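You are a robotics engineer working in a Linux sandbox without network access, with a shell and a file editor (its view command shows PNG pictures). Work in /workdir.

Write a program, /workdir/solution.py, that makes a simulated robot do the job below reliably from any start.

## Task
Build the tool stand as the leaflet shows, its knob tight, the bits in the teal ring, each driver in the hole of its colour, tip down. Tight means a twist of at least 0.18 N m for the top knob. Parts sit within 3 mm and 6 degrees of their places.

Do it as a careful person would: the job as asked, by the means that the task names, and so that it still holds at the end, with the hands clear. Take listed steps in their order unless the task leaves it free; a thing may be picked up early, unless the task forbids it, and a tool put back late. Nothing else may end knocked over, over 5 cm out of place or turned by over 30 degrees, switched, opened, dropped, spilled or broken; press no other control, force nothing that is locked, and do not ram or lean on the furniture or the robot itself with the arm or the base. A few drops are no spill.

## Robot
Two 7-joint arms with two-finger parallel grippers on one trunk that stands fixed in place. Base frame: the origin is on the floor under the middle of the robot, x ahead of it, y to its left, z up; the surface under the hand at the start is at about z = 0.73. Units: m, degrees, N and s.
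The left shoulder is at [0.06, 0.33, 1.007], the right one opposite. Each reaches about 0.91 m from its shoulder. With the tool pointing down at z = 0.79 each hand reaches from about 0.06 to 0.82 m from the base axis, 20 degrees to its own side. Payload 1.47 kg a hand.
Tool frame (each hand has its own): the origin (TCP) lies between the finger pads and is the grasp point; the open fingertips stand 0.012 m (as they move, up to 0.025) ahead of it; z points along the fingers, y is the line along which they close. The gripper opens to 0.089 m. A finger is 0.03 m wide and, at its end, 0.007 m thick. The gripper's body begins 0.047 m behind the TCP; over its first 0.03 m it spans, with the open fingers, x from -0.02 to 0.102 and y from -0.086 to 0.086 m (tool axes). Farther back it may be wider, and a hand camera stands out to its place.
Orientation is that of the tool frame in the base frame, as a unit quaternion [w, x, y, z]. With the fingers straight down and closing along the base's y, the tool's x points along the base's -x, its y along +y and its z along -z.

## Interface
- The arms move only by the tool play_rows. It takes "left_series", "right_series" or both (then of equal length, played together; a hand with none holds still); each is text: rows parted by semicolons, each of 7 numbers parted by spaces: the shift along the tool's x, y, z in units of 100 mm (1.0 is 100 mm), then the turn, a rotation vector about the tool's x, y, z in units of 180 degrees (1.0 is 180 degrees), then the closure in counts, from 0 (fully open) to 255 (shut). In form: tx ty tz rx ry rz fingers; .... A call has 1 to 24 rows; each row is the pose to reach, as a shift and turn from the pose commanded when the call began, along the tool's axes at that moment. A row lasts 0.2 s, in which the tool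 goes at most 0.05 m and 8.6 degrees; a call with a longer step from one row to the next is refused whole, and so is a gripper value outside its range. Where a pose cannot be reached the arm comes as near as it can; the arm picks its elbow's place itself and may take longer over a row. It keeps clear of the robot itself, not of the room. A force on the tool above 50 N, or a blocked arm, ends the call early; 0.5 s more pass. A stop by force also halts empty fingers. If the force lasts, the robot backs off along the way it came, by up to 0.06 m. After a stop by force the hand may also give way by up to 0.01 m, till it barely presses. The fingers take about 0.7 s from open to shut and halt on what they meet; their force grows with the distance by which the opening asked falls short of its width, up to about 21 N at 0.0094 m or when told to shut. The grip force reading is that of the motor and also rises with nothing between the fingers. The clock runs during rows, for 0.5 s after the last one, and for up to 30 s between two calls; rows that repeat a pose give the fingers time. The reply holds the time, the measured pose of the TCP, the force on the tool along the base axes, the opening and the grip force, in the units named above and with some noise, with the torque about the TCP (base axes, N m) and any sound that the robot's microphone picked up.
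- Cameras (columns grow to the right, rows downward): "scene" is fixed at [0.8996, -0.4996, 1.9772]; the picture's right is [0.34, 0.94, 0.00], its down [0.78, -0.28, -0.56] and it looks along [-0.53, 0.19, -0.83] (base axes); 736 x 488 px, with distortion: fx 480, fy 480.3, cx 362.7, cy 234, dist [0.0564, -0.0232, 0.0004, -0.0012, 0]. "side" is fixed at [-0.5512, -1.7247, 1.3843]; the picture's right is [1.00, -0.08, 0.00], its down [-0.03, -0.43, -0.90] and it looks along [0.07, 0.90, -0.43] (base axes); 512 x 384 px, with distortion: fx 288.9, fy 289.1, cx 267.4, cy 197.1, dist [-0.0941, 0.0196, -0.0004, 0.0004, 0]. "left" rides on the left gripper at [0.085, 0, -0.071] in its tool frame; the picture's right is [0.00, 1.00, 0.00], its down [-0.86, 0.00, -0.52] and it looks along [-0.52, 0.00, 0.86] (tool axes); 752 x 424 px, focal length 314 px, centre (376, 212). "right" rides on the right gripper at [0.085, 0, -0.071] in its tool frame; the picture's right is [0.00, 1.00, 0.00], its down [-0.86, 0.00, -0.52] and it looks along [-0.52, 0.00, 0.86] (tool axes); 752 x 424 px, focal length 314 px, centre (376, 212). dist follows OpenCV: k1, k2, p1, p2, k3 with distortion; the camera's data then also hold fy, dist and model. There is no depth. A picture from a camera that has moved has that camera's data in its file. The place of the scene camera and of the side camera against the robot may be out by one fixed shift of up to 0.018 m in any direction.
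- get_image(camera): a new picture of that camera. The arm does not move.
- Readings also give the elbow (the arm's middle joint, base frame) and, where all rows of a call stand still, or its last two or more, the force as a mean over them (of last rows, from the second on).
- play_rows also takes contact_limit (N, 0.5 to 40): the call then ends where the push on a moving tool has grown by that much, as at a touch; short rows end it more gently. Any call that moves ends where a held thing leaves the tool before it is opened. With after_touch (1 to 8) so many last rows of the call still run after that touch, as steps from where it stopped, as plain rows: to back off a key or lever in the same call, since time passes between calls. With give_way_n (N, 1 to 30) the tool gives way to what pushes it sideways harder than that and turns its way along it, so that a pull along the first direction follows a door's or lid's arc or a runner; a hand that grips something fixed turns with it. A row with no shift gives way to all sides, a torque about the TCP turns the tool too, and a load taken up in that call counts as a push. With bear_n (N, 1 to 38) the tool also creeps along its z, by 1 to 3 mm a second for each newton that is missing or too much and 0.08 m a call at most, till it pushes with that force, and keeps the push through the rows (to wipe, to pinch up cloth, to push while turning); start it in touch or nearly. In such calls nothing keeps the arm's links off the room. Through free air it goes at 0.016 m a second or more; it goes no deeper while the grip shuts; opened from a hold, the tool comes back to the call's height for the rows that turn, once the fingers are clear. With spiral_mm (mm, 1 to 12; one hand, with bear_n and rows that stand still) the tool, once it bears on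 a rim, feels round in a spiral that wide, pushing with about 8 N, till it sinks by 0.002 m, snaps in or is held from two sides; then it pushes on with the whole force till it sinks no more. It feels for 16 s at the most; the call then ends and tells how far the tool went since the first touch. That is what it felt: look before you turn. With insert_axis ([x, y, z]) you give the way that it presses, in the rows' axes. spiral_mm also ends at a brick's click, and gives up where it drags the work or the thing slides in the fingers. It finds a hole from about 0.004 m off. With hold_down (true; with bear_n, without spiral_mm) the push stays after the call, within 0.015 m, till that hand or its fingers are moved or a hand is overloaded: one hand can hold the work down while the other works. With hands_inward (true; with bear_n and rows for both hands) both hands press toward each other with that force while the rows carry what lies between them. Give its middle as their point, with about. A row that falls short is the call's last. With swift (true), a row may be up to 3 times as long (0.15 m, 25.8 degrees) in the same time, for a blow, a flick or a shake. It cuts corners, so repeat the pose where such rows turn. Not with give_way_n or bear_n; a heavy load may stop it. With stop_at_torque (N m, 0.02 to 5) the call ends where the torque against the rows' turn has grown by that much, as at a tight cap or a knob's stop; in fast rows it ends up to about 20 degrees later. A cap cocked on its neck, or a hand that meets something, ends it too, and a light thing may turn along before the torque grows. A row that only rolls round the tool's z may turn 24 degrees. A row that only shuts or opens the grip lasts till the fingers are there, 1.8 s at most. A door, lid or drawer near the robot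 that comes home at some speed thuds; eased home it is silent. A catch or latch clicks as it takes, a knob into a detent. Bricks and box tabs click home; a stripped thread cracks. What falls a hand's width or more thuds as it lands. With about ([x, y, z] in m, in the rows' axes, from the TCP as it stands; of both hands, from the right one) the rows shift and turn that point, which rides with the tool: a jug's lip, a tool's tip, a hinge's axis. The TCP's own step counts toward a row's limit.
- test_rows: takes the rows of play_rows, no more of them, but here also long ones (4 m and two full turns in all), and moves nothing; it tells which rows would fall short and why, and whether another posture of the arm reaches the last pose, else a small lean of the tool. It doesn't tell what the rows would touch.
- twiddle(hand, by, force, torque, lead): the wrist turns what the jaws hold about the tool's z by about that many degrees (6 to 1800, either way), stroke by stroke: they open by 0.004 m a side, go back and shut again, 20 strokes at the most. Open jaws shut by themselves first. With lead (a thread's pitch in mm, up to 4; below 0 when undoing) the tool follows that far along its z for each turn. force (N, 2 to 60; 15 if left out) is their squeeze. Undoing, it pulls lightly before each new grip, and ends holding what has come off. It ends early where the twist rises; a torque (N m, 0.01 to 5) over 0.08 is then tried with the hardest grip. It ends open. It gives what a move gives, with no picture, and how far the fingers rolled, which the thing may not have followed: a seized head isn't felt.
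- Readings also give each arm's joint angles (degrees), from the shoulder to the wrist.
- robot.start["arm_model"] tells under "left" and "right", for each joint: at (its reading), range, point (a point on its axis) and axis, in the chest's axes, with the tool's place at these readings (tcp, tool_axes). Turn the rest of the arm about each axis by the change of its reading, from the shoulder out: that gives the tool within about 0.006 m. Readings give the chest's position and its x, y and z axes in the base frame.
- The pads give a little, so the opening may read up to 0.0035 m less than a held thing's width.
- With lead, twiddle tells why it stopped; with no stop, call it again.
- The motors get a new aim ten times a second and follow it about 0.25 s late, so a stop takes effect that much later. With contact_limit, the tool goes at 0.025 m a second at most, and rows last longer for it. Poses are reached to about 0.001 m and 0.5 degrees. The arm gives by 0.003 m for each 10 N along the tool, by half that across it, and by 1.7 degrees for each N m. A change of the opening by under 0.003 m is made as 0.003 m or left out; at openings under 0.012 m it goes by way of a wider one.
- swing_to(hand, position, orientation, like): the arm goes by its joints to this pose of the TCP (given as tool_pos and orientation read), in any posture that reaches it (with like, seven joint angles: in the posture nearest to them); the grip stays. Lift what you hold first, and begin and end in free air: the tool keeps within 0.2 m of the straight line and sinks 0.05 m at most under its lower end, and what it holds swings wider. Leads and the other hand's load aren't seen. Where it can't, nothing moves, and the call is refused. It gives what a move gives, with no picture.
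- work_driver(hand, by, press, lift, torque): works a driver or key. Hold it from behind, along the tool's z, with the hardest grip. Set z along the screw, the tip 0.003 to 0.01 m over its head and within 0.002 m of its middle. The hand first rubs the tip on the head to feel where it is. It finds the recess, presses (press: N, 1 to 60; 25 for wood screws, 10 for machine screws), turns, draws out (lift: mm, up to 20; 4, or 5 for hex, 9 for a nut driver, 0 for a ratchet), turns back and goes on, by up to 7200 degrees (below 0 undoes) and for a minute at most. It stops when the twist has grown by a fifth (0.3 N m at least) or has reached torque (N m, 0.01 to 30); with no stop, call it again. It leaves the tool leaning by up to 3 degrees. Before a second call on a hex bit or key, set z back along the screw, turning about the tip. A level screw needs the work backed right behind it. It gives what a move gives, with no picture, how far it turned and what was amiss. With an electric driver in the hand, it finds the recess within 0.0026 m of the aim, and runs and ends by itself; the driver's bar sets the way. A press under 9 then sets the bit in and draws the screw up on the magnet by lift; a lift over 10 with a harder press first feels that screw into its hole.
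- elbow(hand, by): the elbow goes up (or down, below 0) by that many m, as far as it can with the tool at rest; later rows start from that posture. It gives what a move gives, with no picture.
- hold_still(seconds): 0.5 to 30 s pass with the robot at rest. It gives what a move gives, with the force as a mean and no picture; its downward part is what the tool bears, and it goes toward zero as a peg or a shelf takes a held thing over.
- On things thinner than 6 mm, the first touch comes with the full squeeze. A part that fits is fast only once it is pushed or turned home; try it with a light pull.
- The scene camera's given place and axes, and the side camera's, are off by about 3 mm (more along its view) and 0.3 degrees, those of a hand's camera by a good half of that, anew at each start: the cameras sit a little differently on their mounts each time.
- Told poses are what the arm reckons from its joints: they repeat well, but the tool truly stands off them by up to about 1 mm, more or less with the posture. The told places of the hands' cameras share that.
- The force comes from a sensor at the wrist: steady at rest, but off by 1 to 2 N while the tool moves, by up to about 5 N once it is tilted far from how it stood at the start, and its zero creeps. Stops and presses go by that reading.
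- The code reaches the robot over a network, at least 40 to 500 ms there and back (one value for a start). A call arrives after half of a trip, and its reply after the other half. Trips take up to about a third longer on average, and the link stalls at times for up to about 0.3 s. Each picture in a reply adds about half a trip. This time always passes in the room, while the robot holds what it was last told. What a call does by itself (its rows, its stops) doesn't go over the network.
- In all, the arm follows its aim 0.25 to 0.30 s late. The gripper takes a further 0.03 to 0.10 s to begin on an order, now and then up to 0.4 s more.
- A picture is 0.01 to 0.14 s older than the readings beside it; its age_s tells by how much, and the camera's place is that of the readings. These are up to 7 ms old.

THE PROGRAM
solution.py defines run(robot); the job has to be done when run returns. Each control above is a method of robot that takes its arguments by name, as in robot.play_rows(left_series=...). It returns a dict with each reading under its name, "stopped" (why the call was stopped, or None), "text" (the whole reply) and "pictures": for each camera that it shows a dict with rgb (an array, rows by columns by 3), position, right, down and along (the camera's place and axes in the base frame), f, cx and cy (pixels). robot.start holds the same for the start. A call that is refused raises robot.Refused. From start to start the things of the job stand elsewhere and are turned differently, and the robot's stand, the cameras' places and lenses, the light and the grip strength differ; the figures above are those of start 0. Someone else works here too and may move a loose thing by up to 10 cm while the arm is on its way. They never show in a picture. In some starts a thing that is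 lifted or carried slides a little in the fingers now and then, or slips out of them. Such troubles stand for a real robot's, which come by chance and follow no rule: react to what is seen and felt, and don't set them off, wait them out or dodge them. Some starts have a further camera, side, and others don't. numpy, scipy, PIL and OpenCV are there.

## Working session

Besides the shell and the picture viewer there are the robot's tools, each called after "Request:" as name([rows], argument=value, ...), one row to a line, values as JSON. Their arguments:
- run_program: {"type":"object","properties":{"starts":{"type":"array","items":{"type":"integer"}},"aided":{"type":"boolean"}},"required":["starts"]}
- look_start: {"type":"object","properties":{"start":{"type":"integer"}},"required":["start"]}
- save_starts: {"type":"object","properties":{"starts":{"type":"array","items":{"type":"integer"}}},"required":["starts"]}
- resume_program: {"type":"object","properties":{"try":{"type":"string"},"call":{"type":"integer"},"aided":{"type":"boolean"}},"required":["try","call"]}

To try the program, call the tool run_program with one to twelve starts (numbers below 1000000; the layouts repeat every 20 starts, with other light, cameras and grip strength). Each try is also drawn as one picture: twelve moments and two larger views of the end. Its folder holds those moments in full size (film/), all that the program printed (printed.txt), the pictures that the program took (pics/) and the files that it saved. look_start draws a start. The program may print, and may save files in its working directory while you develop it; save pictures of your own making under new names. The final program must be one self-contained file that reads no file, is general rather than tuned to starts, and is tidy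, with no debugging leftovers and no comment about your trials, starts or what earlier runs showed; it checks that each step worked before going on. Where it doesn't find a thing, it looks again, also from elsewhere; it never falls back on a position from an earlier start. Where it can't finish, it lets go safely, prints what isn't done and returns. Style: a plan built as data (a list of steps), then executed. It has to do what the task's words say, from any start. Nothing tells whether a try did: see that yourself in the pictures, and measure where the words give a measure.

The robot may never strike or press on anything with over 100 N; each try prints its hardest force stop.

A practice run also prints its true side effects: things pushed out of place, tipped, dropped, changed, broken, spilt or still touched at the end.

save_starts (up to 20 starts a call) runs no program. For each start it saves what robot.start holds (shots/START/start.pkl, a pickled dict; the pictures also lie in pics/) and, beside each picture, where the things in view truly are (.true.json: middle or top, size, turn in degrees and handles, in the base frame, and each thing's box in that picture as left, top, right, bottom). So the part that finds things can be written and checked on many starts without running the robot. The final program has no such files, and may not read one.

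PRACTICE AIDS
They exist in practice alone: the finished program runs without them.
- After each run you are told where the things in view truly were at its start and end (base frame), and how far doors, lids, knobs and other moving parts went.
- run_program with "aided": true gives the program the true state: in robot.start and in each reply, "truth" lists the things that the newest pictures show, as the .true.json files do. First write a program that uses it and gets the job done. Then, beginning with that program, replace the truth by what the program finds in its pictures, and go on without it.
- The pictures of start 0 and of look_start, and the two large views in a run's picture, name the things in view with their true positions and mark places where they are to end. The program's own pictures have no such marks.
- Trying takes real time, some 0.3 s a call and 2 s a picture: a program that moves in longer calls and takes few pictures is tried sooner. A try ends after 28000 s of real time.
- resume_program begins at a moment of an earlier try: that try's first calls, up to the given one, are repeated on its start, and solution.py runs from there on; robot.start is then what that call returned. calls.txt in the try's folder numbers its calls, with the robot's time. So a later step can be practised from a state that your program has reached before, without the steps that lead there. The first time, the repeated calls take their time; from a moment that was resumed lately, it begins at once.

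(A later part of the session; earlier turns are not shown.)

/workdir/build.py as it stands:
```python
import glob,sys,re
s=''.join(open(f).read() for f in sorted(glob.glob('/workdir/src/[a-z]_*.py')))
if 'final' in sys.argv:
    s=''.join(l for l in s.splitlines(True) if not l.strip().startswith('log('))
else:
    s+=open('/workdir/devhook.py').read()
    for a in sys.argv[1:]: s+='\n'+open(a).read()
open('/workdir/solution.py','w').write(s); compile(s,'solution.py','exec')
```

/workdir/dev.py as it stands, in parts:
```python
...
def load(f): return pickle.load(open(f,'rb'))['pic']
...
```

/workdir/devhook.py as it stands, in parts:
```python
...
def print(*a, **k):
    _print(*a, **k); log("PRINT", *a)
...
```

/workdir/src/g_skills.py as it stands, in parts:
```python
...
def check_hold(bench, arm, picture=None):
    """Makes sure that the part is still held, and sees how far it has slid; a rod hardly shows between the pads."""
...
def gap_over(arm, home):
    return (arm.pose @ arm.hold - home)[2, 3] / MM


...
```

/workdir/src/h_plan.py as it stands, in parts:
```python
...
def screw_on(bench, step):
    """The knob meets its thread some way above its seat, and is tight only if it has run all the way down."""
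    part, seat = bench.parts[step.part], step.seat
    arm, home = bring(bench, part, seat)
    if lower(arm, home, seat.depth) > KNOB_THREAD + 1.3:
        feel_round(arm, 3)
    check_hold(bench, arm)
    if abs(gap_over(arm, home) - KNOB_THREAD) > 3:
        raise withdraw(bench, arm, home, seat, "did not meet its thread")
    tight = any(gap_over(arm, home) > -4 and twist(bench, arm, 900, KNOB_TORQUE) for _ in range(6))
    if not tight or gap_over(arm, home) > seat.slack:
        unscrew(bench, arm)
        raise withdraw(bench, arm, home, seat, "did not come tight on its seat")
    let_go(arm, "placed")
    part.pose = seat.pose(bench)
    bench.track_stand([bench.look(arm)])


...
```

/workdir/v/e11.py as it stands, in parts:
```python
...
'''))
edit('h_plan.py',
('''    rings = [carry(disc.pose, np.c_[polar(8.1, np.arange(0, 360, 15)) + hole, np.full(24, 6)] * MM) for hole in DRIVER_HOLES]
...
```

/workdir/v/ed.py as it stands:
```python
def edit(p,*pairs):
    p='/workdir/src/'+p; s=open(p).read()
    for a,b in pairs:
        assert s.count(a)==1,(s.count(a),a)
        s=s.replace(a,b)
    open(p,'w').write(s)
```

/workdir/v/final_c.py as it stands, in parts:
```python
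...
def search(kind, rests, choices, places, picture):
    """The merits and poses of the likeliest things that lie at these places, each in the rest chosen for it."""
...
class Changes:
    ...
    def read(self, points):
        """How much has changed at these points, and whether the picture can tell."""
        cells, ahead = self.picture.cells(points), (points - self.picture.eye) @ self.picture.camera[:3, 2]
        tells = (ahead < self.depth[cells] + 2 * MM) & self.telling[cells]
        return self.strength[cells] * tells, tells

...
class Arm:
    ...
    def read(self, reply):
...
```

Request:
run_program(starts=[124,125,126,127,128,129,130,131,132,133,134,135])

```text
start 124: the program ran to its end; ended at 1046 s after 435 calls; force stops 0; side effects: none; picture: runs/041_start124/film.png
truly, at the start (base frame, m): well disc middle [0.364, 0.018, 0.744], turned 27.0 degrees; spacer tube middle [0.572, 0.093, 0.745], turned 133.0 degrees; colour disc middle [0.5, 0.206, 0.741], turned -94.0 degrees; bit ring middle [0.372, -0.146, 0.741], turned -68.0 degrees; precision driver middle [0.614, -0.227, 0.795], turned -90.0 degrees; precision driver middle [0.576, -0.263, 0.795], turned -90.0 degrees; precision driver middle [0.614, -0.299, 0.795], turned -90.0 degrees; precision driver middle [0.576, -0.191, 0.795], turned -90.0 degrees; precision driver middle [0.576, -0.299, 0.795], turned -90.0 degrees; precision driver middle [0.614, -0.263, 0.795], turned -90.0 degrees; precision driver middle [0.576, -0.227, 0.795], turned -90.0 degrees; precision driver middle [0.614, -0.191, 0.795], turned -90.0 degrees; spare bit middle [0.498, -0.183, 0.748], turned -90.0 degrees; spare bit middle [0.498, -0.208, 0.748], turned -90.0 degrees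; spare bit middle [0.498, -0.233, 0.748], turned -90.0 degrees; spare bit middle [0.498, -0.258, 0.748], turned -90.0 degrees
truly, at the end (base frame, m): well disc middle [0.54, -0.04, 0.762], turned -90.0 degrees; spacer tube middle [0.54, -0.04, 0.791], turned -166.0 degrees; colour disc middle [0.54, -0.04, 0.817], turned -90.0 degrees; bit ring middle [0.54, -0.04, 0.839], turned -90.0 degrees; precision driver middle [0.487, -0.041, 0.813], turned -49.0 degrees; precision driver middle [0.504, -0.078, 0.813], turned -30.0 degrees; precision driver middle [0.541, -0.093, 0.813], turned -81.0 degrees; precision driver middle [0.578, -0.077, 0.813], turned -79.0 degrees; precision driver middle [0.594, -0.041, 0.813], turned -41.0 degrees; precision driver middle [0.579, -0.002, 0.813], turned -30.0 degrees; precision driver middle [0.539, 0.014, 0.813], turned -89.0 degrees; precision driver middle [0.504, -0.003, 0.813], turned -79.0 degrees; spare bit middle [0.556, -0.013, 0.846], turned -140.0 degrees; spare bit middle [0.571, -0.04, 0.846], turned 160.0 degrees; spare bit middle [0.525, -0.013, 0.846], turned -79.0 degrees; spare bit middle [0.556, -0.067, 0.846], turned 73.0 degrees

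start 125: the program ran to its end; ended at 1001 s after 412 calls; force stops 0; side effects: none; picture: runs/041_start125/film.png
truly, at the start (base frame, m): well disc middle [0.432, 0.067, 0.744], turned 93.0 degrees; spacer tube middle [0.35, -0.192, 0.745], turned -44.0 degrees; colour disc middle [0.598, 0.104, 0.741], turned 89.0 degrees; bit ring middle [0.4, -0.36, 0.741], turned -37.0 degrees; precision driver middle [0.614, -0.277, 0.795], turned -90.0 degrees; precision driver middle [0.576, -0.313, 0.795], turned -90.0 degrees; precision driver middle [0.614, -0.349, 0.795], turned -90.0 degrees; precision driver middle [0.576, -0.241, 0.795], turned -90.0 degrees; precision driver middle [0.576, -0.349, 0.795], turned -90.0 degrees; precision driver middle [0.614, -0.313, 0.795], turned -90.0 degrees; precision driver middle [0.576, -0.277, 0.795], turned -90.0 degrees; precision driver middle [0.614, -0.241, 0.795], turned -90.0 degrees; spare bit middle [0.498, -0.233, 0.748], turned -90.0 degrees; spare bit middle [0.498, -0.258, 0.748], turned -90.0 degrees; spare bit middle [0.498, -0.283, 0.748], turned -90.0 degrees; spare bit middle [0.498, -0.308, 0.748], turned -90.0 degrees
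truly, at the end (base frame, m): well disc middle [0.54, -0.09, 0.762], turned -90.0 degrees; spacer tube middle [0.54, -0.09, 0.791], turned -134.0 degrees; colour disc middle [0.54, -0.091, 0.817], turned -90.0 degrees; bit ring middle [0.54, -0.09, 0.839], turned -90.0 degrees; precision driver middle [0.488, -0.09, 0.813], turned -50.0 degrees; precision driver middle [0.503, -0.127, 0.813], turned 150.0 degrees; precision driver middle [0.541, -0.144, 0.813], turned -100.0 degrees; precision driver middle [0.578, -0.127, 0.813], turned -101.0 degrees; precision driver middle [0.593, -0.09, 0.813], turned -50.0 degrees; precision driver middle [0.579, -0.053, 0.813], turned -40.0 degrees; precision driver middle [0.541, -0.037, 0.813], turned -90.0 degrees; precision driver middle [0.503, -0.054, 0.813], turned -70.0 degrees; spare bit middle [0.556, -0.063, 0.846], turned -141.0 degrees; spare bit middle [0.572, -0.089, 0.846], turned 159.0 degrees; spare bit middle [0.525, -0.063, 0.846], turned -70.0 degrees; spare bit middle [0.556, -0.117, 0.846], turned 100.0 degrees

start 126: the program ran to its end; ended at 1371 s after 482 calls; force stops 0; side effects: none; picture: runs/041_start126/film.png
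truly, at the start (base frame, m): well disc middle [0.348, 0.227, 0.744], turned -78.0 degrees; spacer tube middle [0.448, -0.084, 0.745], turned -169.0 degrees; colour disc middle [0.526, 0.208, 0.741], turned -107.0 degrees; bit ring middle [0.308, -0.134, 0.741], turned 135.0 degrees; precision driver middle [0.564, -0.177, 0.795], turned -90.0 degrees; precision driver middle [0.526, -0.213, 0.795], turned -90.0 degrees; precision driver middle [0.564, -0.249, 0.795], turned -90.0 degrees; precision driver middle [0.526, -0.141, 0.795], turned -90.0 degrees; precision driver middle [0.526, -0.249, 0.795], turned -90.0 degrees; precision driver middle [0.564, -0.213, 0.795], turned -90.0 degrees; precision driver middle [0.526, -0.177, 0.795], turned -90.0 degrees; precision driver middle [0.564, -0.141, 0.795], turned -90.0 degrees; spare bit middle [0.448, -0.132, 0.748], turned -90.0 degrees; spare bit middle [0.448, -0.157, 0.748], turned -90.0 degrees; spare bit middle [0.448, -0.182, 0.748], turned -90.0 degrees; spare bit middle [0.448, -0.207, 0.748], turned -90.0 degrees
truly, at the end (base frame, m): well disc middle [0.49, 0.01, 0.762], turned -90.0 degrees; spacer tube middle [0.489, 0.009, 0.791], turned -140.0 degrees; colour disc middle [0.489, 0.01, 0.817], turned -90.0 degrees; bit ring middle [0.489, 0.01, 0.839], turned -90.0 degrees; precision driver middle [0.437, 0.011, 0.813], turned -73.0 degrees; precision driver middle [0.451, -0.027, 0.813], turned -54.0 degrees; precision driver middle [0.49, -0.043, 0.813], turned -111.0 degrees; precision driver middle [0.526, -0.027, 0.813], turned -101.0 degrees; precision driver middle [0.542, 0.01, 0.813], turned -49.0 degrees; precision driver middle [0.528, 0.048, 0.813], turned -29.0 degrees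; precision driver middle [0.489, 0.064, 0.813], turned -90.0 degrees; precision driver middle [0.453, 0.048, 0.813], turned -80.0 degrees; spare bit middle [0.505, 0.037, 0.846], turned -140.0 degrees; spare bit middle [0.521, 0.01, 0.846], turned 160.0 degrees; spare bit middle [0.474, 0.037, 0.846], turned -70.0 degrees; spare bit middle [0.506, -0.017, 0.846], turned 99.0 degrees
put the teal ring on the post: the left arm stopped on its way: stopped in row 7 (left hand): the held thing left the tool; the commanded pose is now the measured one
screw the knob tight: the knob did not come tight on its seat

start 127: the program ran to its end; ended at 921 s after 407 calls; force stops 0; side effects: none; picture: runs/041_start127/film.png
truly, at the start (base frame, m): well disc middle [0.493, 0.115, 0.744], turned -174.0 degrees; spacer tube middle [0.497, 0.265, 0.745], turned 112.0 degrees; colour disc middle [0.679, 0.131, 0.741], turned 177.0 degrees; bit ring middle [0.456, -0.207, 0.741], turned -36.0 degrees; precision driver middle [0.664, -0.227, 0.795], turned -90.0 degrees; precision driver middle [0.626, -0.263, 0.795], turned -90.0 degrees; precision driver middle [0.664, -0.299, 0.795], turned -90.0 degrees; precision driver middle [0.626, -0.191, 0.795], turned -90.0 degrees; precision driver middle [0.626, -0.299, 0.795], turned -90.0 degrees; precision driver middle [0.664, -0.263, 0.795], turned -90.0 degrees; precision driver middle [0.626, -0.227, 0.795], turned -90.0 degrees; precision driver middle [0.664, -0.191, 0.795], turned -90.0 degrees; spare bit middle [0.548, -0.182, 0.748], turned -90.0 degrees; spare bit middle [0.548, -0.207, 0.748], turned -90.0 degrees; spare bit middle [0.548, -0.232, 0.748], turned -90.0 degrees; spare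 bit middle [0.548, -0.257, 0.748], turned -90.0 degrees
truly, at the end (base frame, m): well disc middle [0.59, -0.04, 0.762], turned -90.0 degrees; colour disc middle [0.59, -0.04, 0.817], turned -90.0 degrees; bit ring middle [0.59, -0.04, 0.839], turned -90.0 degrees; precision driver middle [0.538, -0.04, 0.813], turned -41.0 degrees; precision driver middle [0.553, -0.077, 0.813], turned -100.0 degrees; precision driver middle [0.591, -0.093, 0.813], turned -81.0 degrees; precision driver middle [0.628, -0.077, 0.813], turned -100.0 degrees; precision driver middle [0.643, -0.04, 0.813], turned -50.0 degrees; precision driver middle [0.629, -0.003, 0.813], turned -40.0 degrees; precision driver middle [0.59, 0.013, 0.813], turned -90.0 degrees; precision driver middle [0.554, -0.003, 0.813], turned -70.0 degrees; spare bit middle [0.606, -0.013, 0.846], turned -150.0 degrees; spare bit middle [0.621, -0.04, 0.846], turned 161.0 degrees; spare bit middle [0.575, -0.013, 0.846], turned -70.0 degrees; spare bit middle [0.605, -0.066, 0.846], turned 100.0 degrees; spare bit middle [0.56, -0.039, 0.846], turned -10.0 degrees

start 128: the program ran to its end; ended at 1111 s after 430 calls; force stops 0; side effects: none; picture: runs/041_start128/film.png
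truly, at the start (base frame, m): well disc middle [0.401, 0.169, 0.744], turned -24.0 degrees; spacer tube middle [0.425, -0.028, 0.745], turned 98.0 degrees; colour disc middle [0.585, 0.251, 0.741], turned 78.0 degrees; bit ring middle [0.681, -0.322, 0.741], turned -19.0 degrees; precision driver middle [0.614, -0.177, 0.795], turned -90.0 degrees; precision driver middle [0.576, -0.213, 0.795], turned -90.0 degrees; precision driver middle [0.614, -0.249, 0.795], turned -90.0 degrees; precision driver middle [0.576, -0.141, 0.795], turned -90.0 degrees; precision driver middle [0.576, -0.249, 0.795], turned -90.0 degrees; precision driver middle [0.614, -0.213, 0.795], turned -90.0 degrees; precision driver middle [0.576, -0.177, 0.795], turned -90.0 degrees; precision driver middle [0.614, -0.141, 0.795], turned -90.0 degrees; spare bit middle [0.498, -0.132, 0.748], turned -90.0 degrees; spare bit middle [0.498, -0.157, 0.748], turned -90.0 degrees; spare bit middle [0.498, -0.182, 0.748], turned -90.0 degrees; spare bit middle [0.498, -0.207, 0.748], turned -90.0 degrees
truly, at the end (base frame, m): well disc middle [0.54, 0.01, 0.762], turned -89.0 degrees; spacer tube middle [0.54, 0.01, 0.791], turned -160.0 degrees; colour disc middle [0.54, 0.01, 0.817], turned -89.0 degrees; bit ring middle [0.54, 0.011, 0.839], turned -89.0 degrees; precision driver middle [0.488, 0.011, 0.813], turned -79.0 degrees; precision driver middle [0.502, -0.027, 0.813], turned -60.0 degrees; precision driver middle [0.541, -0.043, 0.813], turned -110.0 degrees; precision driver middle [0.577, -0.027, 0.813], turned -100.0 degrees; precision driver middle [0.592, 0.012, 0.813], turned -49.0 degrees; precision driver middle [0.577, 0.048, 0.813], turned -29.0 degrees; precision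 driver middle [0.539, 0.064, 0.813], turned -89.0 degrees; precision driver middle [0.501, 0.048, 0.813], turned -69.0 degrees; spare bit middle [0.556, 0.037, 0.846], turned -130.0 degrees; spare bit middle [0.571, 0.011, 0.846], turned 160.0 degrees; spare bit middle [0.524, 0.038, 0.846], turned -79.0 degrees; spare bit middle [0.509, 0.01, 0.846], turned -10.0 degrees

start 129: the program ran to its end; ended at 1087 s after 423 calls; force stops 0; side effects: none; picture: runs/041_start129/film.png
truly, at the start (base frame, m): well disc middle [0.313, 0.161, 0.744], turned -100.0 degrees; spacer tube middle [0.276, -0.024, 0.745], turned 145.0 degrees; colour disc middle [0.482, 0.148, 0.741], turned -172.0 degrees; bit ring middle [0.284, -0.177, 0.741], turned 151.0 degrees; precision driver middle [0.514, -0.227, 0.795], turned -90.0 degrees; precision driver middle [0.476, -0.263, 0.795], turned -90.0 degrees; precision driver middle [0.514, -0.299, 0.795], turned -90.0 degrees; precision driver middle [0.476, -0.191, 0.795], turned -90.0 degrees; precision driver middle [0.476, -0.299, 0.795], turned -90.0 degrees; precision driver middle [0.514, -0.263, 0.795], turned -90.0 degrees; precision driver middle [0.476, -0.227, 0.795], turned -90.0 degrees; precision driver middle [0.514, -0.191, 0.795], turned -90.0 degrees; spare bit middle [0.398, -0.182, 0.748], turned -90.0 degrees; spare bit middle [0.398, -0.207, 0.748], turned -90.0 degrees; spare bit middle [0.398, -0.232, 0.748], turned -90.0 degrees; spare bit middle [0.398, -0.257, 0.748], turned -90.0 degrees
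truly, at the end (base frame, m): well disc middle [0.441, -0.04, 0.762], turned -90.0 degrees; colour disc middle [0.441, -0.04, 0.817], turned -90.0 degrees; bit ring middle [0.441, -0.04, 0.839], turned -90.0 degrees; precision driver middle [0.388, -0.039, 0.813], turned -80.0 degrees; precision driver middle [0.402, -0.077, 0.813], turned -51.0 degrees; precision driver middle [0.441, -0.093, 0.813], turned -100.0 degrees; precision driver middle [0.478, -0.076, 0.813], turned -91.0 degrees; precision driver middle [0.493, -0.039, 0.813], turned -50.0 degrees; precision driver middle [0.478, -0.001, 0.813], turned -30.0 degrees; precision driver middle [0.441, 0.013, 0.813], turned -90.0 degrees; precision driver middle [0.404, -0.002, 0.813], turned -80.0 degrees; spare bit middle [0.457, -0.013, 0.846], turned -140.0 degrees; spare bit middle [0.472, -0.04, 0.846], turned 159.0 degrees; spare bit middle [0.425, -0.013, 0.846], turned -80.0 degrees; spare bit middle [0.457, -0.067, 0.846], turned 99.0 degrees; spare bit middle [0.41, -0.04, 0.846], turned -11.0 degrees

start 130: the program ran to its end; ended at 1103 s after 444 calls; force stops 0; side effects: none; picture: runs/041_start130/film.png
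truly, at the start (base frame, m): well disc middle [0.284, 0.367, 0.744], turned 88.0 degrees; spacer tube middle [0.321, 0.19, 0.745], turned 94.0 degrees; colour disc middle [0.478, 0.273, 0.741], turned -177.0 degrees; bit ring middle [0.298, 0.033, 0.741], turned -166.0 degrees; precision driver middle [0.514, -0.077, 0.795], turned -90.0 degrees; precision driver middle [0.476, -0.113, 0.795], turned -90.0 degrees; precision driver middle [0.514, -0.149, 0.795], turned -90.0 degrees; precision driver middle [0.476, -0.041, 0.795], turned -90.0 degrees; precision driver middle [0.476, -0.149, 0.795], turned -90.0 degrees; precision driver middle [0.514, -0.113, 0.795], turned -90.0 degrees; precision driver middle [0.476, -0.077, 0.795], turned -90.0 degrees; precision driver middle [0.514, -0.041, 0.795], turned -90.0 degrees; spare bit middle [0.398, -0.032, 0.748], turned -90.0 degrees; top knob middle [0.237, -0.119, 0.741], turned 27.0 degrees; stand leaflet middle [0.716, 0.109, 0.863], turned -95.0 degrees; press plate middle [0.485, 0.515, 0.746], turned -90.0 degrees
truly, at the end (base frame, m): well disc middle [0.44, 0.11, 0.762], turned -89.0 degrees; spacer tube middle [0.439, 0.111, 0.791], turned 157.0 degrees; colour disc middle [0.44, 0.11, 0.817], turned -89.0 degrees; bit ring middle [0.44, 0.11, 0.839], turned -89.0 degrees; precision driver middle [0.388, 0.11, 0.813], turned -109.0 degrees; precision driver middle [0.402, 0.072, 0.813], turned -69.0 degrees; precision driver middle [0.441, 0.056, 0.813], turned -100.0 degrees; precision driver middle [0.479, 0.073, 0.813], turned 71.0 degrees; precision driver middle [0.494, 0.111, 0.813], turned -48.0 degrees; precision driver middle [0.478, 0.148, 0.813], turned -100.0 degrees; precision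 driver middle [0.439, 0.162, 0.813], turned -90.0 degrees; precision driver middle [0.403, 0.147, 0.813], turned -140.0 degrees; spare bit middle [0.456, 0.137, 0.846], turned -140.0 degrees; spare bit middle [0.471, 0.111, 0.846], turned 170.0 degrees; spare bit middle [0.424, 0.137, 0.846], turned -79.0 degrees; spare bit middle [0.456, 0.083, 0.846], turned 51.0 degrees

start 131: the program ran to its end; ended at 1694 s after 674 calls; force stops 0; side effects: none; picture: runs/041_start131/film.png
truly, at the start (base frame, m): well disc middle [0.293, 0.269, 0.744], turned -112.0 degrees; spacer tube middle [0.289, 0.052, 0.745], turned -2.0 degrees; colour disc middle [0.5, 0.271, 0.741], turned -107.0 degrees; bit ring middle [0.326, -0.038, 0.741], turned -20.0 degrees; precision driver middle [0.514, -0.077, 0.795], turned -90.0 degrees; precision driver middle [0.476, -0.113, 0.795], turned -90.0 degrees; precision driver middle [0.514, -0.149, 0.795], turned -90.0 degrees; precision driver middle [0.476, -0.041, 0.795], turned -90.0 degrees; precision driver middle [0.476, -0.149, 0.795], turned -90.0 degrees; precision driver middle [0.514, -0.113, 0.795], turned -90.0 degrees; precision driver middle [0.476, -0.077, 0.795], turned -90.0 degrees; precision driver middle [0.514, -0.041, 0.795], turned -90.0 degrees; spare bit middle [0.398, -0.032, 0.748], turned -90.0 degrees; spare bit middle [0.398, -0.057, 0.748], turned -90.0 degrees; spare bit middle [0.398, -0.082, 0.748], turned -90.0 degrees; spare bit middle [0.398, -0.107, 0.748], turned -90.0 degrees
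truly, at the end (base frame, m): well disc middle [0.439, 0.11, 0.762], turned -89.0 degrees; colour disc middle [0.439, 0.109, 0.817], turned -88.0 degrees; bit ring middle [0.438, 0.109, 0.839], turned -89.0 degrees; precision driver middle [0.386, 0.107, 0.813], turned -108.0 degrees; precision driver middle [0.403, 0.071, 0.813], turned -15.0 degrees; precision driver middle [0.441, 0.056, 0.813], turned -98.0 degrees; precision driver middle [0.476, 0.073, 0.813], turned -98.0 degrees; precision driver middle [0.491, 0.111, 0.813], turned -48.0 degrees; precision driver middle [0.476, 0.148, 0.813], turned -99.0 degrees; precision driver middle [0.437, 0.162, 0.813], turned -89.0 degrees; precision driver middle [0.401, 0.146, 0.813], turned -139.0 degrees; spare bit middle [0.454, 0.136, 0.846], turned -141.0 degrees; spare bit middle [0.422, 0.136, 0.846], turned -89.0 degrees; spare bit middle [0.455, 0.083, 0.846], turned -138.0 degrees; spare bit middle [0.424, 0.082, 0.846], turned -48.0 degrees; top knob middle [0.438, 0.11, 0.861], turned -63.0 degrees
put bit 5 in the teal ring: the bit 5 slipped out of the fingers
put bit 3 in the teal ring: the bit 3 slipped out of the fingers
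put the matching driver in hole 6: the right arm stopped on its way: stopped in row 7 (right hand): the held thing left the tool; the commanded pose is now the measured one

start 132: the program ran to its end; ended at 1048 s after 451 calls; force stops 0; side effects: none; picture: runs/041_start132/film.png
truly, at the start (base frame, m): well disc middle [0.404, 0.235, 0.744], turned -85.0 degrees; spacer tube middle [0.385, 0.005, 0.745], turned 177.0 degrees; colour disc middle [0.648, 0.295, 0.741], turned 74.0 degrees; bit ring middle [0.353, -0.171, 0.741], turned -129.0 degrees; precision driver middle [0.614, -0.127, 0.795], turned -90.0 degrees; precision driver middle [0.576, -0.163, 0.795], turned -90.0 degrees; precision driver middle [0.614, -0.199, 0.795], turned -90.0 degrees; precision driver middle [0.576, -0.091, 0.795], turned -90.0 degrees; precision driver middle [0.576, -0.199, 0.795], turned -90.0 degrees; precision driver middle [0.614, -0.163, 0.795], turned -90.0 degrees; precision driver middle [0.576, -0.127, 0.795], turned -90.0 degrees; precision driver middle [0.614, -0.091, 0.795], turned -90.0 degrees; spare bit middle [0.498, -0.082, 0.748], turned -90.0 degrees; spare bit middle [0.498, -0.107, 0.748], turned -90.0 degrees; spare bit middle [0.498, -0.132, 0.748], turned -90.0 degrees; spare bit middle [0.498, -0.157, 0.748], turned -90.0 degrees
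truly, at the end (base frame, m): well disc middle [0.54, 0.06, 0.762], turned -90.0 degrees; colour disc middle [0.54, 0.06, 0.817], turned -90.0 degrees; bit ring middle [0.54, 0.06, 0.839], turned -89.0 degrees; precision driver middle [0.488, 0.06, 0.813], turned -79.0 degrees; precision driver middle [0.502, 0.022, 0.813], turned -29.0 degrees; precision driver middle [0.541, 0.006, 0.813], turned -89.0 degrees; precision driver middle [0.577, 0.023, 0.813], turned -90.0 degrees; precision driver middle [0.593, 0.059, 0.813], turned -49.0 degrees; precision driver middle [0.579, 0.097, 0.813], turned -30.0 degrees; precision driver middle [0.539, 0.113, 0.813], turned -89.0 degrees; precision driver middle [0.503, 0.097, 0.813], turned -79.0 degrees; spare bit middle [0.571, 0.06, 0.846], turned 170.0 degrees; spare bit middle [0.525, 0.087, 0.846], turned -78.0 degrees; spare bit middle [0.557, 0.033, 0.846], turned 100.0 degrees; spare bit middle [0.509, 0.06, 0.846], turned -10.0 degrees; spare bit middle [0.526, 0.033, 0.846], turned 171.0 degrees

start 133: the program ran to its end; ended at 1049 s after 436 calls; force stops 0; side effects: none; picture: runs/041_start133/film.png
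truly, at the start (base frame, m): well disc middle [0.381, 0.133, 0.744], turned 69.0 degrees; spacer tube middle [0.349, -0.131, 0.745], turned -38.0 degrees; colour disc middle [0.577, 0.203, 0.741], turned -22.0 degrees; bit ring middle [0.392, -0.243, 0.741], turned -167.0 degrees; precision driver middle [0.614, -0.177, 0.795], turned -90.0 degrees; precision driver middle [0.576, -0.213, 0.795], turned -90.0 degrees; precision driver middle [0.614, -0.249, 0.795], turned -90.0 degrees; precision driver middle [0.576, -0.141, 0.795], turned -90.0 degrees; precision driver middle [0.576, -0.249, 0.795], turned -90.0 degrees; precision driver middle [0.614, -0.213, 0.795], turned -90.0 degrees; precision driver middle [0.576, -0.177, 0.795], turned -90.0 degrees; precision driver middle [0.614, -0.141, 0.795], turned -90.0 degrees; spare bit middle [0.498, -0.132, 0.748], turned -90.0 degrees; spare bit middle [0.498, -0.157, 0.748], turned -90.0 degrees; spare bit middle [0.498, -0.182, 0.748], turned -90.0 degrees; spare bit middle [0.498, -0.207, 0.748], turned -90.0 degrees
truly, at the end (base frame, m): well disc middle [0.539, 0.01, 0.762], turned -89.0 degrees; spacer tube middle [0.539, 0.01, 0.791], turned -87.0 degrees; colour disc middle [0.539, 0.011, 0.817], turned -90.0 degrees; bit ring middle [0.539, 0.01, 0.839], turned -90.0 degrees; precision driver middle [0.487, 0.012, 0.813], turned -80.0 degrees; precision driver middle [0.502, -0.026, 0.813], turned -29.0 degrees; precision driver middle [0.54, -0.043, 0.813], turned -81.0 degrees; precision driver middle [0.576, -0.027, 0.813], turned -70.0 degrees; precision driver middle [0.592, 0.011, 0.813], turned -41.0 degrees; precision driver middle [0.578, 0.048, 0.813], turned -30.0 degrees; precision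 driver middle [0.539, 0.064, 0.813], turned -89.0 degrees; precision driver middle [0.503, 0.048, 0.813], turned -80.0 degrees; spare bit middle [0.554, 0.037, 0.846], turned -140.0 degrees; spare bit middle [0.57, 0.011, 0.846], turned 159.0 degrees; spare bit middle [0.524, 0.037, 0.846], turned -80.0 degrees; spare bit middle [0.509, 0.01, 0.846], turned -12.0 degrees
put the spacer tube on the post: the fingers missed the spacer tube

start 134: the program ran to its end; ended at 957 s after 419 calls; force stops 0; side effects: none; picture: runs/041_start134/film.png
truly, at the start (base frame, m): well disc middle [0.284, 0.221, 0.744], turned -95.0 degrees; spacer tube middle [0.327, -0.264, 0.745], turned 160.0 degrees; colour disc middle [0.481, 0.261, 0.741], turned -83.0 degrees; bit ring middle [0.303, -0.085, 0.741], turned 113.0 degrees; precision driver middle [0.514, -0.177, 0.795], turned -90.0 degrees; precision driver middle [0.476, -0.213, 0.795], turned -90.0 degrees; precision driver middle [0.514, -0.249, 0.795], turned -90.0 degrees; precision driver middle [0.476, -0.141, 0.795], turned -90.0 degrees; precision driver middle [0.476, -0.249, 0.795], turned -90.0 degrees; precision driver middle [0.514, -0.213, 0.795], turned -90.0 degrees; precision driver middle [0.476, -0.177, 0.795], turned -90.0 degrees; precision driver middle [0.514, -0.141, 0.795], turned -90.0 degrees; spare bit middle [0.398, -0.133, 0.748], turned -90.0 degrees; spare bit middle [0.398, -0.158, 0.748], turned -90.0 degrees; spare bit middle [0.398, -0.183, 0.748], turned -90.0 degrees; spare bit middle [0.398, -0.208, 0.748], turned -90.0 degrees
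truly, at the end (base frame, m): well disc middle [0.44, 0.01, 0.762], turned -89.0 degrees; spacer tube middle [0.439, 0.01, 0.791], turned 101.0 degrees; colour disc middle [0.44, 0.01, 0.817], turned -90.0 degrees; bit ring middle [0.44, 0.01, 0.839], turned -90.0 degrees; precision driver middle [0.388, 0.01, 0.813], turned -79.0 degrees; precision driver middle [0.404, -0.028, 0.813], turned -51.0 degrees; precision driver middle [0.441, -0.044, 0.813], turned -110.0 degrees; precision driver middle [0.477, -0.028, 0.813], turned -101.0 degrees; precision driver middle [0.492, 0.009, 0.813], turned -50.0 degrees; precision driver middle [0.478, 0.047, 0.813], turned -30.0 degrees; precision driver middle [0.439, 0.063, 0.813], turned -89.0 degrees; precision driver middle [0.403, 0.047, 0.813], turned -69.0 degrees; spare bit middle [0.455, 0.037, 0.846], turned -138.0 degrees; spare bit middle [0.47, 0.01, 0.846], turned 159.0 degrees; spare bit middle [0.425, 0.037, 0.846], turned -80.0 degrees; spare bit middle [0.455, -0.016, 0.846], turned 99.0 degrees

start 135: the program ran to its end; ended at 1106 s after 417 calls; force stops 0; side effects: none; picture: runs/041_start135/film.png
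truly, at the start (base frame, m): well disc middle [0.331, 0.351, 0.744], turned -94.0 degrees; spacer tube middle [0.454, 0.013, 0.745], turned 161.0 degrees; colour disc middle [0.497, 0.315, 0.741], turned -171.0 degrees; bit ring middle [0.362, 0.144, 0.741], turned 76.0 degrees; precision driver middle [0.564, -0.077, 0.795], turned -90.0 degrees; precision driver middle [0.526, -0.113, 0.795], turned -90.0 degrees; precision driver middle [0.564, -0.149, 0.795], turned -90.0 degrees; precision driver middle [0.526, -0.041, 0.795], turned -90.0 degrees; precision driver middle [0.526, -0.149, 0.795], turned -90.0 degrees; precision driver middle [0.564, -0.113, 0.795], turned -90.0 degrees; precision driver middle [0.526, -0.077, 0.795], turned -90.0 degrees; precision driver middle [0.564, -0.041, 0.795], turned -90.0 degrees; spare bit middle [0.448, -0.032, 0.748], turned -90.0 degrees; spare bit middle [0.448, -0.057, 0.748], turned -90.0 degrees; spare bit middle [0.448, -0.082, 0.748], turned -90.0 degrees; spare bit middle [0.448, -0.107, 0.748], turned -90.0 degrees
truly, at the end (base frame, m): well disc middle [0.49, 0.11, 0.762], turned -90.0 degrees; spacer tube middle [0.491, 0.11, 0.791], turned 170.0 degrees; colour disc middle [0.49, 0.11, 0.817], turned -90.0 degrees; bit ring middle [0.49, 0.11, 0.839], turned -90.0 degrees; precision driver middle [0.438, 0.111, 0.813], turned -109.0 degrees; precision driver middle [0.452, 0.073, 0.813], turned -70.0 degrees; precision driver middle [0.49, 0.057, 0.813], turned -110.0 degrees; precision driver middle [0.527, 0.072, 0.813], turned -100.0 degrees; precision driver middle [0.542, 0.111, 0.813], turned -50.0 degrees; precision driver middle [0.528, 0.148, 0.813], turned -130.0 degrees; precision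 driver middle [0.489, 0.162, 0.813], turned -91.0 degrees; precision driver middle [0.453, 0.148, 0.813], turned 20.0 degrees; spare bit middle [0.506, 0.137, 0.846], turned -140.0 degrees; spare bit middle [0.521, 0.11, 0.846], turned 169.0 degrees; spare bit middle [0.475, 0.137, 0.846], turned -90.0 degrees; spare bit middle [0.506, 0.083, 0.846], turned 50.0 degrees
```

```bash
cd /workdir && awk '{printf "%s:%s:%s ", $1,int($2),substr($4,1,2)}' runs/041_start126/calls.txt | cut -c700-2200; echo; ls runs/041_start126/pics/*.png | sed 's/.*\///; s/.png//' | tr '\n' ' ' | cut -c150-620; grep -h "twist" runs/037*/log.txt runs/032*/log.txt | cut -c1-140 | sort | uniq -c | sort -rn | head
```

```text
 78:140:pl 79:140:ge 80:140:te 81:140:te 82:142:pl 83:142:ge 84:145:pl 85:145:ge 86:149:pl 87:149:ge 88:153:pl 89:154:pl 90:155:pl 91:155:ge 92:156:te 93:158:pl 94:159:pl 95:161:pl 96:162:ge 97:179:te 98:181:pl 99:182:ge 100:182:te 101:184:pl 102:185:ge 103:185:te 104:188:pl 105:188:ge 106:197:te 107:197:te 108:201:pl 109:201:ge 110:204:pl 111:204:ge 112:207:pl 113:207:ge 114:211:pl 115:212:pl 116:213:pl 117:213:ge 118:214:te 119:217:pl 120:218:ge 121:223:pl 122:224:pl 123:226:pl 124:226:ge 125:228:te 126:228:te 127:232:pl 128:232:ge 129:236:pl 130:237:pl 131:238:pl 132:238:ge 133:239:te 134:241:pl 135:241:ge 136:245:pl 137:245:ge 138:304:tw 139:364:tw 140:398:tw 141:400:pl 142:401:pl 143:402:pl 144:455:tw 145:456:pl 146:457:pl 147:458:pl 148:519:tw 149:520:pl 150:522:pl 151:523:pl 152:582:tw 153:584:pl 154:586:pl 155:587:pl 156:588:ge 157:588:te 158:594:pl 159:597:pl 160:601:pl 161:602:pl 162:603:pl 163:605:pl 164:607:pl 165:607:ge 166:637:te 167:640:pl 168:640:ge 169:644:pl 170:645:sw 171:645:te 172:649:pl 173:649:ge 174:653:pl 175:654:te 176:659:pl 177:659:ge 178:671:pl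 179:671:te 180:672:te 181:676:pl 182:676:ge 183:680:pl 184:681:pl 185:682:pl 186:682:ge 187:683:te 188:685:pl 189:685:ge 190:688:pl 191:688:ge 192:748:tw 193:808:tw 194:841:tw 195:842:pl 196:844:pl 197:844:ge 198:848:pl 199:850:sw 200:853:pl 201:853:ge 202:855:pl 203:855:ge 204:857:te 205:860:pl 206:860:ge 207:860:te 208:862:pl 209:862:ge 210:863:te 211:865:pl 212:865:ge 213:865:te 214:870:pl 215:870:ge 216:

56_left 061_left 065_left 072_left 076_left 079_left 081_left 086_left 089_left 095_left 098_left 102_left 104_left 107_left 111_left 117_left 121_left 124_left 127_left 132_left 134_left 137_left 141_left 144_left 149_left 153_left 158_left 161_left 163_left 188_left 197_left 201_left 206_left 210_left 216_left 220_left 223_left 225_left 233_left 238_right 240_right 243_right 246_right 249_right 252_right 255_right 258_right 261_right 268_left 275_right 281_right 28
     20 twist None
     10 twist the twist at the wrist rose to the torque asked for
      1    #186 t568 twid1 r [0.5386, -0.0407, 0.8821] o0.04 F[-0.1, 1.1, -0.3] J[32, 21, -1, 104, 0, 53, 95] the twist at the wrist rose to the tor
      1    #160 t445 twid1 r [0.4401, 0.0099, 0.8804] o0.0396 F[0.0, 0.5, 0.3] J[33, 13, 10, 116, -4, 51, 94] the twist at the wrist rose to the tor
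      1    #146 t480 twid1 r [0.5401, 0.0109, 0.882] o0.0409 F[-0.4, 0.1, 0.4] J[56, 30, -25, 94, 13, 60, 147] the twist at the wrist rose to the to
      1    #131 t400 twid1 r [0.4391, 0.0099, 0.8808] o0.0403 F[-0.2, -0.2, 0.0] J[35, 14, 8, 115, -4, 52, 108] the twist at the wrist rose to the t
      1    #126 t390 twid1 r [0.5404, 0.0092, 0.8806] o0.0396 F[-0.2, -0.1, 0.1] J[44, 28, -10, 94, 4, 59, 89] the twist at the wrist rose to the to
      1    #121 t386 twid1 r [0.5891, -0.0899, 0.8792] o0.0397 F[0.0, -0.3, 0.1] J[37, 26, -14, 98, 5, 56, 94] the twist at the wrist rose to the to
      1    #119 t380 twid1 r [0.5408, 0.06, 0.8808] o0.0403 F[-0.2, -0.3, 0.3] J[42, 33, -4, 86, 1, 60, 95] the twist at the wrist rose to the torqu
      1    #118 t392 twid1 l [0.4901, 0.1102, 0.8815] o0.0396 F[-0.4, -0.2, -0.3] J[12, 8, 16, 123, -4, 49, -24] the twist at the wrist rose to the 
```

```bash
cd /workdir && python3 - <<'EOF'
import cv2,numpy as np,json,re,glob
d='runs/041_start126/pics/'
ns='158_left 161_left 163_left 188_left 220_left 223_left 225_left 233_left'.split()
t=[]
for n in ns:
    im=cv2.imread(d+n+'.png')[120:424,226:526].copy(); cv2.putText(im,n,(3,15),0,0.5,(0,0,255),1); t.append(im)
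    j=json.load(open(d+n+'.json')); print(n,np.round(j['position'],4))
cv2.imwrite('v/m.png',np.vstack([np.hstack(t[i:i+4]) for i in (0,4)]))
for f in sorted(glob.glob('runs/0[23]*/log.txt')):
    L=open(f).read().split('\n'); idx=[i for i,l in enumerate(L) if ' twid' in l]
    if not idx or int(f[5:8])<25: continue
    z=lambda l: float(re.search(r'\[[-\d.]+, [-\d.]+, ([\d.]+)\]',l)[1])
    prev=[l for l in L[:idx[0]] if ' play' in l][-1]; low=[l for l in L[:idx[0]] if l.startswith('lower ')][-1]
    print(f[5:16],len(idx),round((z(prev)-z(L[idx[-1]]))*1e3,1),low[11:36].split()[-1] if 0 else re.findall(r'[-\d.]+',low)[2],end=' | ')
EOF
```

```text
158_left [0.2268 0.0814 0.8514]
161_left [0.401  0.0074 0.9713]
163_left [0.4032 0.0095 0.958 ]
188_left [0.4658 0.0951 0.9697]
220_left [0.2393 0.0566 0.8515]
223_left [0.4016 0.0087 0.9724]
225_left [0.4017 0.0086 0.9572]
233_left [ 0.5181 -0.0664  0.9988]
025_start27 2 6.8 5.76 | 025_start28 2 4.8 5.56 | 025_start29 2 7.0 6.13 | 025_start30 3 7.3 6.01 | 025_start32 2 6.7 6.19 | 025_start33 5 -5.3 5.86 | 025_start34 3 8.4 5.93 | 025_start35 3 7.4 5.89 | 025_start36 7 6.4 5.84 | 025_start38 3 7.5 5.35 | 025_start39 3 6.4 5.27 | 026_start11 3 7.9 6.06 | 026_start13 3 7.9 6.17 | 026_start14 3 7.6 6.56 | 026_start16 3 7.6 6.75 | 026_start7/ 3 7.3 6.23 | 026_start9/ 3 7.5 6.38 | 028_start41 3 5.6 6.45 | 028_start42 3 8.3 6.08 | 028_start43 3 8.1 6.38 | 028_start44 3 6.7 6.42 | 028_start47 3 3.9 6.29 | 028_start51 3 7.8 6.2 | 029_start60 3 9.1 6.37 | 029_start61 3 6.0 6.73 | 029_start62 3 5.2 6.12 | 029_start63 3 9.0 6.39 | 029_start64 3 8.3 6.19 | 029_start65 3 7.0 6.44 | 032_start72 3 7.4 6.56 | 032_start73 3 6.9 6.55 | 032_start74 3 7.5 6.36 | 032_start75 3 7.3 6.04 | 032_start76 3 9.2 6.3 | 032_start77 3 6.3 6.44 | 035_start79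 3 7.8 6.09 | 035_start80 3 6.7 6.24 | 035_start81 3 7.2 6.28 | 035_start83 3 8.1 6.12 | 036_start82 3 5.3 6.66 | 037_start92 3 8.1 6.93 | 037_start93 3 7.6 6.58 | 037_start94 3 8.0 6.42 | 037_start95 3 7.3 6.19 | 039_start11 3 8.0 6.24 | 
```

View /workdir/v/m.png

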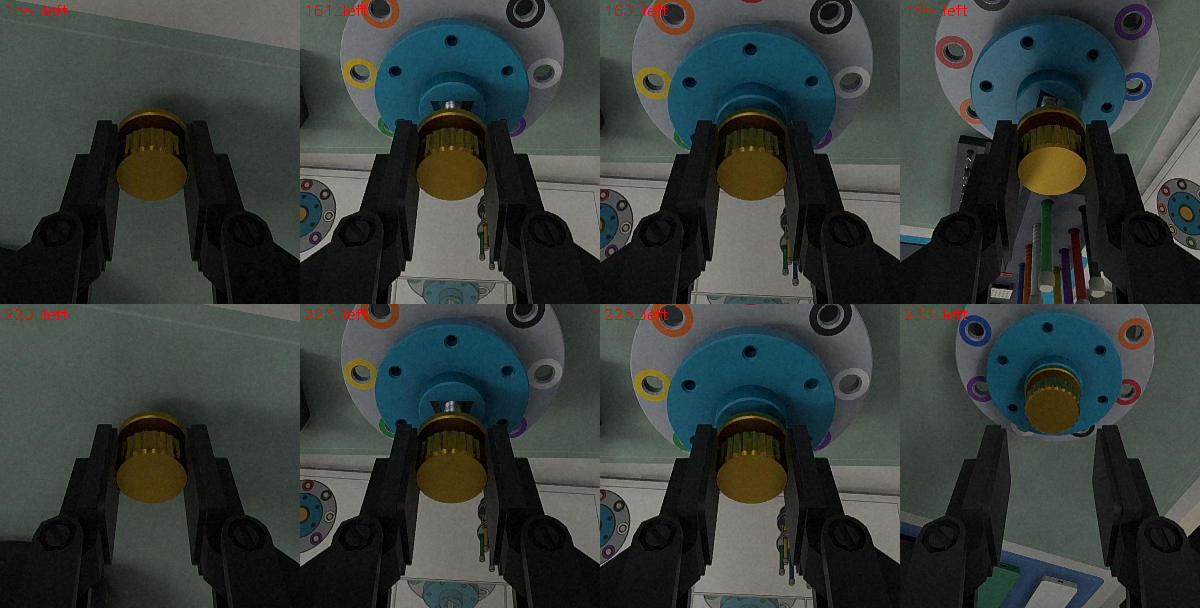

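```bash
cd /workdir && python3 - <<'EOF'
exec(open('v/ed.py').read())
edit('h_plan.py',
('''    if not tight or gap_over(arm, home) > seat.slack:
''','''    log("gap by arm", gap_over(arm, home))
    check_hold(bench, arm)
    log("gap by eye", gap_over(arm, home))
    if not tight or gap_over(arm, home) > seat.slack:
'''))
EOF
for r in 029_start62 028_start47 032_start76 036_start82; do echo $r; grep -A1 "== screw" runs/$r/log.txt | tail -1; done; grep -B1 -A3 " twid" runs/037_start95/log.txt | cut -c1-330 | head -12
```

```text
029_start62
   state s132
028_start47
   state s158
032_start76
   state s104
036_start82
   state s181
  fit [''] [-0.2 -0.  -0.1 -0.   1.5 -0. ] 0.69 77
   #115 t275 twid1 l [0.4896, 0.1102, 0.8857] o0.0405 F[0.3, -0.7, 0.0] J[3, 8, 25, 122, -5, 49, -118]  fingers rolled: 900.0 strokes: 6
twist None
   #116 t336 twid1 l [0.4898, 0.1101, 0.8826] o0.0405 F[0.4, -0.6, 0.0] J[5, 8, 22, 122, -5, 49, -118]  fingers rolled: 900.0 strokes: 6
twist None
   #117 t370 twid1 l [0.4897, 0.1099, 0.8812] o0.0394 F[0.0, -0.9, 0.1] J[13, 8, 14, 123, -3, 48, -5] the twist at the wrist rose to the torque asked for fingers rolled: 297.0 strokes: 4
twist the twist at the wrist rose to the torque asked for
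   #118 t371 play2 l [0.4897, 0.1099, 0.8812] o0.0337 F[0.1, -0.8, 0.2] J[13, 8, 14, 123, -3, 48, -5] 
   #119 t373 play5 l [0.4899, 0.1102, 0.9273] o0.0337 F[0.0, -0.6, 0.0] J[13, 4, 14, 119, -2, 55, -6] 
```

```bash
cd /workdir && grep -h "fingers rolled" runs/0[23]*/log.txt | grep "torque asked" | grep -o "rolled: [-0-9.]*" | awk '{print int($2/20)*20}' | sort -n | uniq -c | tr '\n' ';'; cat > v/x.py <<'EOF'
STATE='032_start76/s104.pkl'; OFFSET=104
PLAN=PLAN[6:7]
EOF
python3 build.py v/x.py
```

```text
      1 -720;     12 0;      2 220;      9 240;     10 260;     15 280;      4 300;      2 820;      7 840;      2 860;      1 880;
```

Request:
resume_program(try="032_start76", call=104, aided=true)

```text
start 76: the program ran to its end; ended at 400 s after 26 calls; force stops 0; side effects: none; picture: runs/042_start76/film.png
truly, at the start (base frame, m): well disc middle [0.448, 0.07, 0.744], turned 25.0 degrees; spacer tube middle [0.485, -0.253, 0.745], turned -19.0 degrees; colour disc middle [0.631, 0.115, 0.741], turned -94.0 degrees; bit ring middle [0.466, -0.093, 0.741], turned 86.0 degrees; precision driver middle [0.664, -0.277, 0.795], turned -90.0 degrees; precision driver middle [0.626, -0.313, 0.795], turned -90.0 degrees; precision driver middle [0.664, -0.349, 0.795], turned -90.0 degrees; precision driver middle [0.626, -0.241, 0.795], turned -90.0 degrees; precision driver middle [0.626, -0.349, 0.795], turned -90.0 degrees; precision driver middle [0.664, -0.313, 0.795], turned -90.0 degrees; precision driver middle [0.626, -0.277, 0.795], turned -90.0 degrees; precision driver middle [0.664, -0.241, 0.795], turned -90.0 degrees; spare bit middle [0.548, -0.233, 0.748], turned -90.0 degrees; spare bit middle [0.548, -0.258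, 0.748], turned -90.0 degrees; spare bit middle [0.548, -0.283, 0.748], turned -90.0 degrees; spare bit middle [0.548, -0.308, 0.748], turned -90.0 degrees
truly, at the end (base frame, m): well disc middle [0.59, -0.09, 0.762], turned -90.0 degrees; spacer tube middle [0.59, -0.09, 0.791], turned -88.0 degrees; colour disc middle [0.59, -0.09, 0.817], turned -90.0 degrees; bit ring middle [0.59, -0.09, 0.839], turned -90.0 degrees; precision driver middle [0.664, -0.277, 0.795], turned -90.0 degrees; precision driver middle [0.626, -0.313, 0.795], turned -90.0 degrees; precision driver middle [0.664, -0.349, 0.795], turned -90.0 degrees; precision driver middle [0.626, -0.241, 0.795], turned -90.0 degrees; precision driver middle [0.626, -0.349, 0.795], turned -90.0 degrees; precision driver middle [0.664, -0.313, 0.795], turned -90.0 degrees; precision driver middle [0.626, -0.277, 0.795], turned -90.0 degrees; precision driver middle [0.664, -0.241, 0.795], turned -90.0 degrees; spare bit middle [0.548, -0.233, 0.748], turned -90.0 degrees; spare bit middle [0.548, -0.258, 0.748], turned -90.0 degrees; spare bit middle [0.548, -0.283, 0.748], turned -90.0 degrees; spare bit middle [0.548, -0.308, 0.748], turned -90.0 degrees
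```

```bash
cd /workdir && grep -E "gap by|fit|twid|lower|TRUE-held" runs/042_start76/log.txt | cut -c1-200 | tail -14
```

```text
   #114 pic right TRUE-held(tool) [-0.5 -1.   0.5] tilt 0 mine 0 dyaw -46
  fit [''] [-1.2  0.   1.2  0.   1.  -0. ] 0.82 67
  fit [''] [-0.  -0.   0.1  0.   0.1 -0. ] 0.83 67
  fit ['base'] [ 1.2 -0.5  0.1  0.  -0.  -0.3] 0.83 538
lower True [0.58 0.3  6.13] [0.9 0.1 0.9] [-0.01  0.06  0.01]
  fit [''] [-0.1 -0.  -0.2  0.   0.8 -0. ] 0.82 75
   #120 t296 twid1 r [0.5892, -0.0897, 0.8848] o0.0408 F[0.4, -0.4, 0.2] J[26, 25, -1, 99, -1, 55, 46]  fingers rolled: 900.0 strokes: 6
   #121 t358 twid1 r [0.5887, -0.0895, 0.8811] o0.0405 F[0.6, -0.4, 0.1] J[24, 25, 2, 99, -3, 55, 48]  fingers rolled: 900.0 strokes: 7
   #122 t385 twid1 r [0.5895, -0.0901, 0.88] o0.0397 F[0.1, -0.3, 0.2] J[36, 26, -13, 97, 5, 56, 98] the twist at the wrist rose to the torque asked for fingers rolled: 268.0 strokes: 4
gap by arm -3.173231598192827
   #123 pic right TRUE-held(tool) [ 1.5 -0.4 -3.6] tilt 0 mine 4 dyaw -100
  fit [''] [ 0.4  0.  -2.4 -0.1 -1.6  0. ] 0.8 97
gap by eye -0.20425566594772793
  fit ['base'] [-0.5  1.3  0.4  0.  -0.  -0.1] 0.81 678
```

```bash
cd /workdir && python3 - <<'EOF'
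exec(open('v/ed.py').read())
edit('h_plan.py',('''    log("gap by arm", gap_over(arm, home))
''',''),('''    log("gap by eye", gap_over(arm, home))
''',''),('gap_over(arm, home) > -4 and','gap_over(arm, home) > -5 and'))
EOF
cat > v/endm2.py <<'EOF'
# compact montage: the last close-ups of the listed tries
import sys,glob,cv2,numpy as np
rows=[]
for s in sys.argv[2:]:
    d=glob.glob(f'/workdir/runs/{sys.argv[1]}_start{s}')[0]
    ps=sorted([p for p in glob.glob(d+'/pics/*.png') if 'left' in p or 'right' in p],key=lambda f:int(f.split('/')[-1].split('_')[0]))[-4:]
    tiles=[cv2.imread(p)[0:290,226:526].copy() for p in ps]
    for t in tiles: cv2.putText(t,s,(3,15),0,0.5,(0,0,255),1)
    rows.append(np.hstack(tiles))
cv2.imwrite('/workdir/v/end.png',np.vstack(rows))
EOF
python3 v/endm2.py 041 126 131 133
```

```text
(no output)
```

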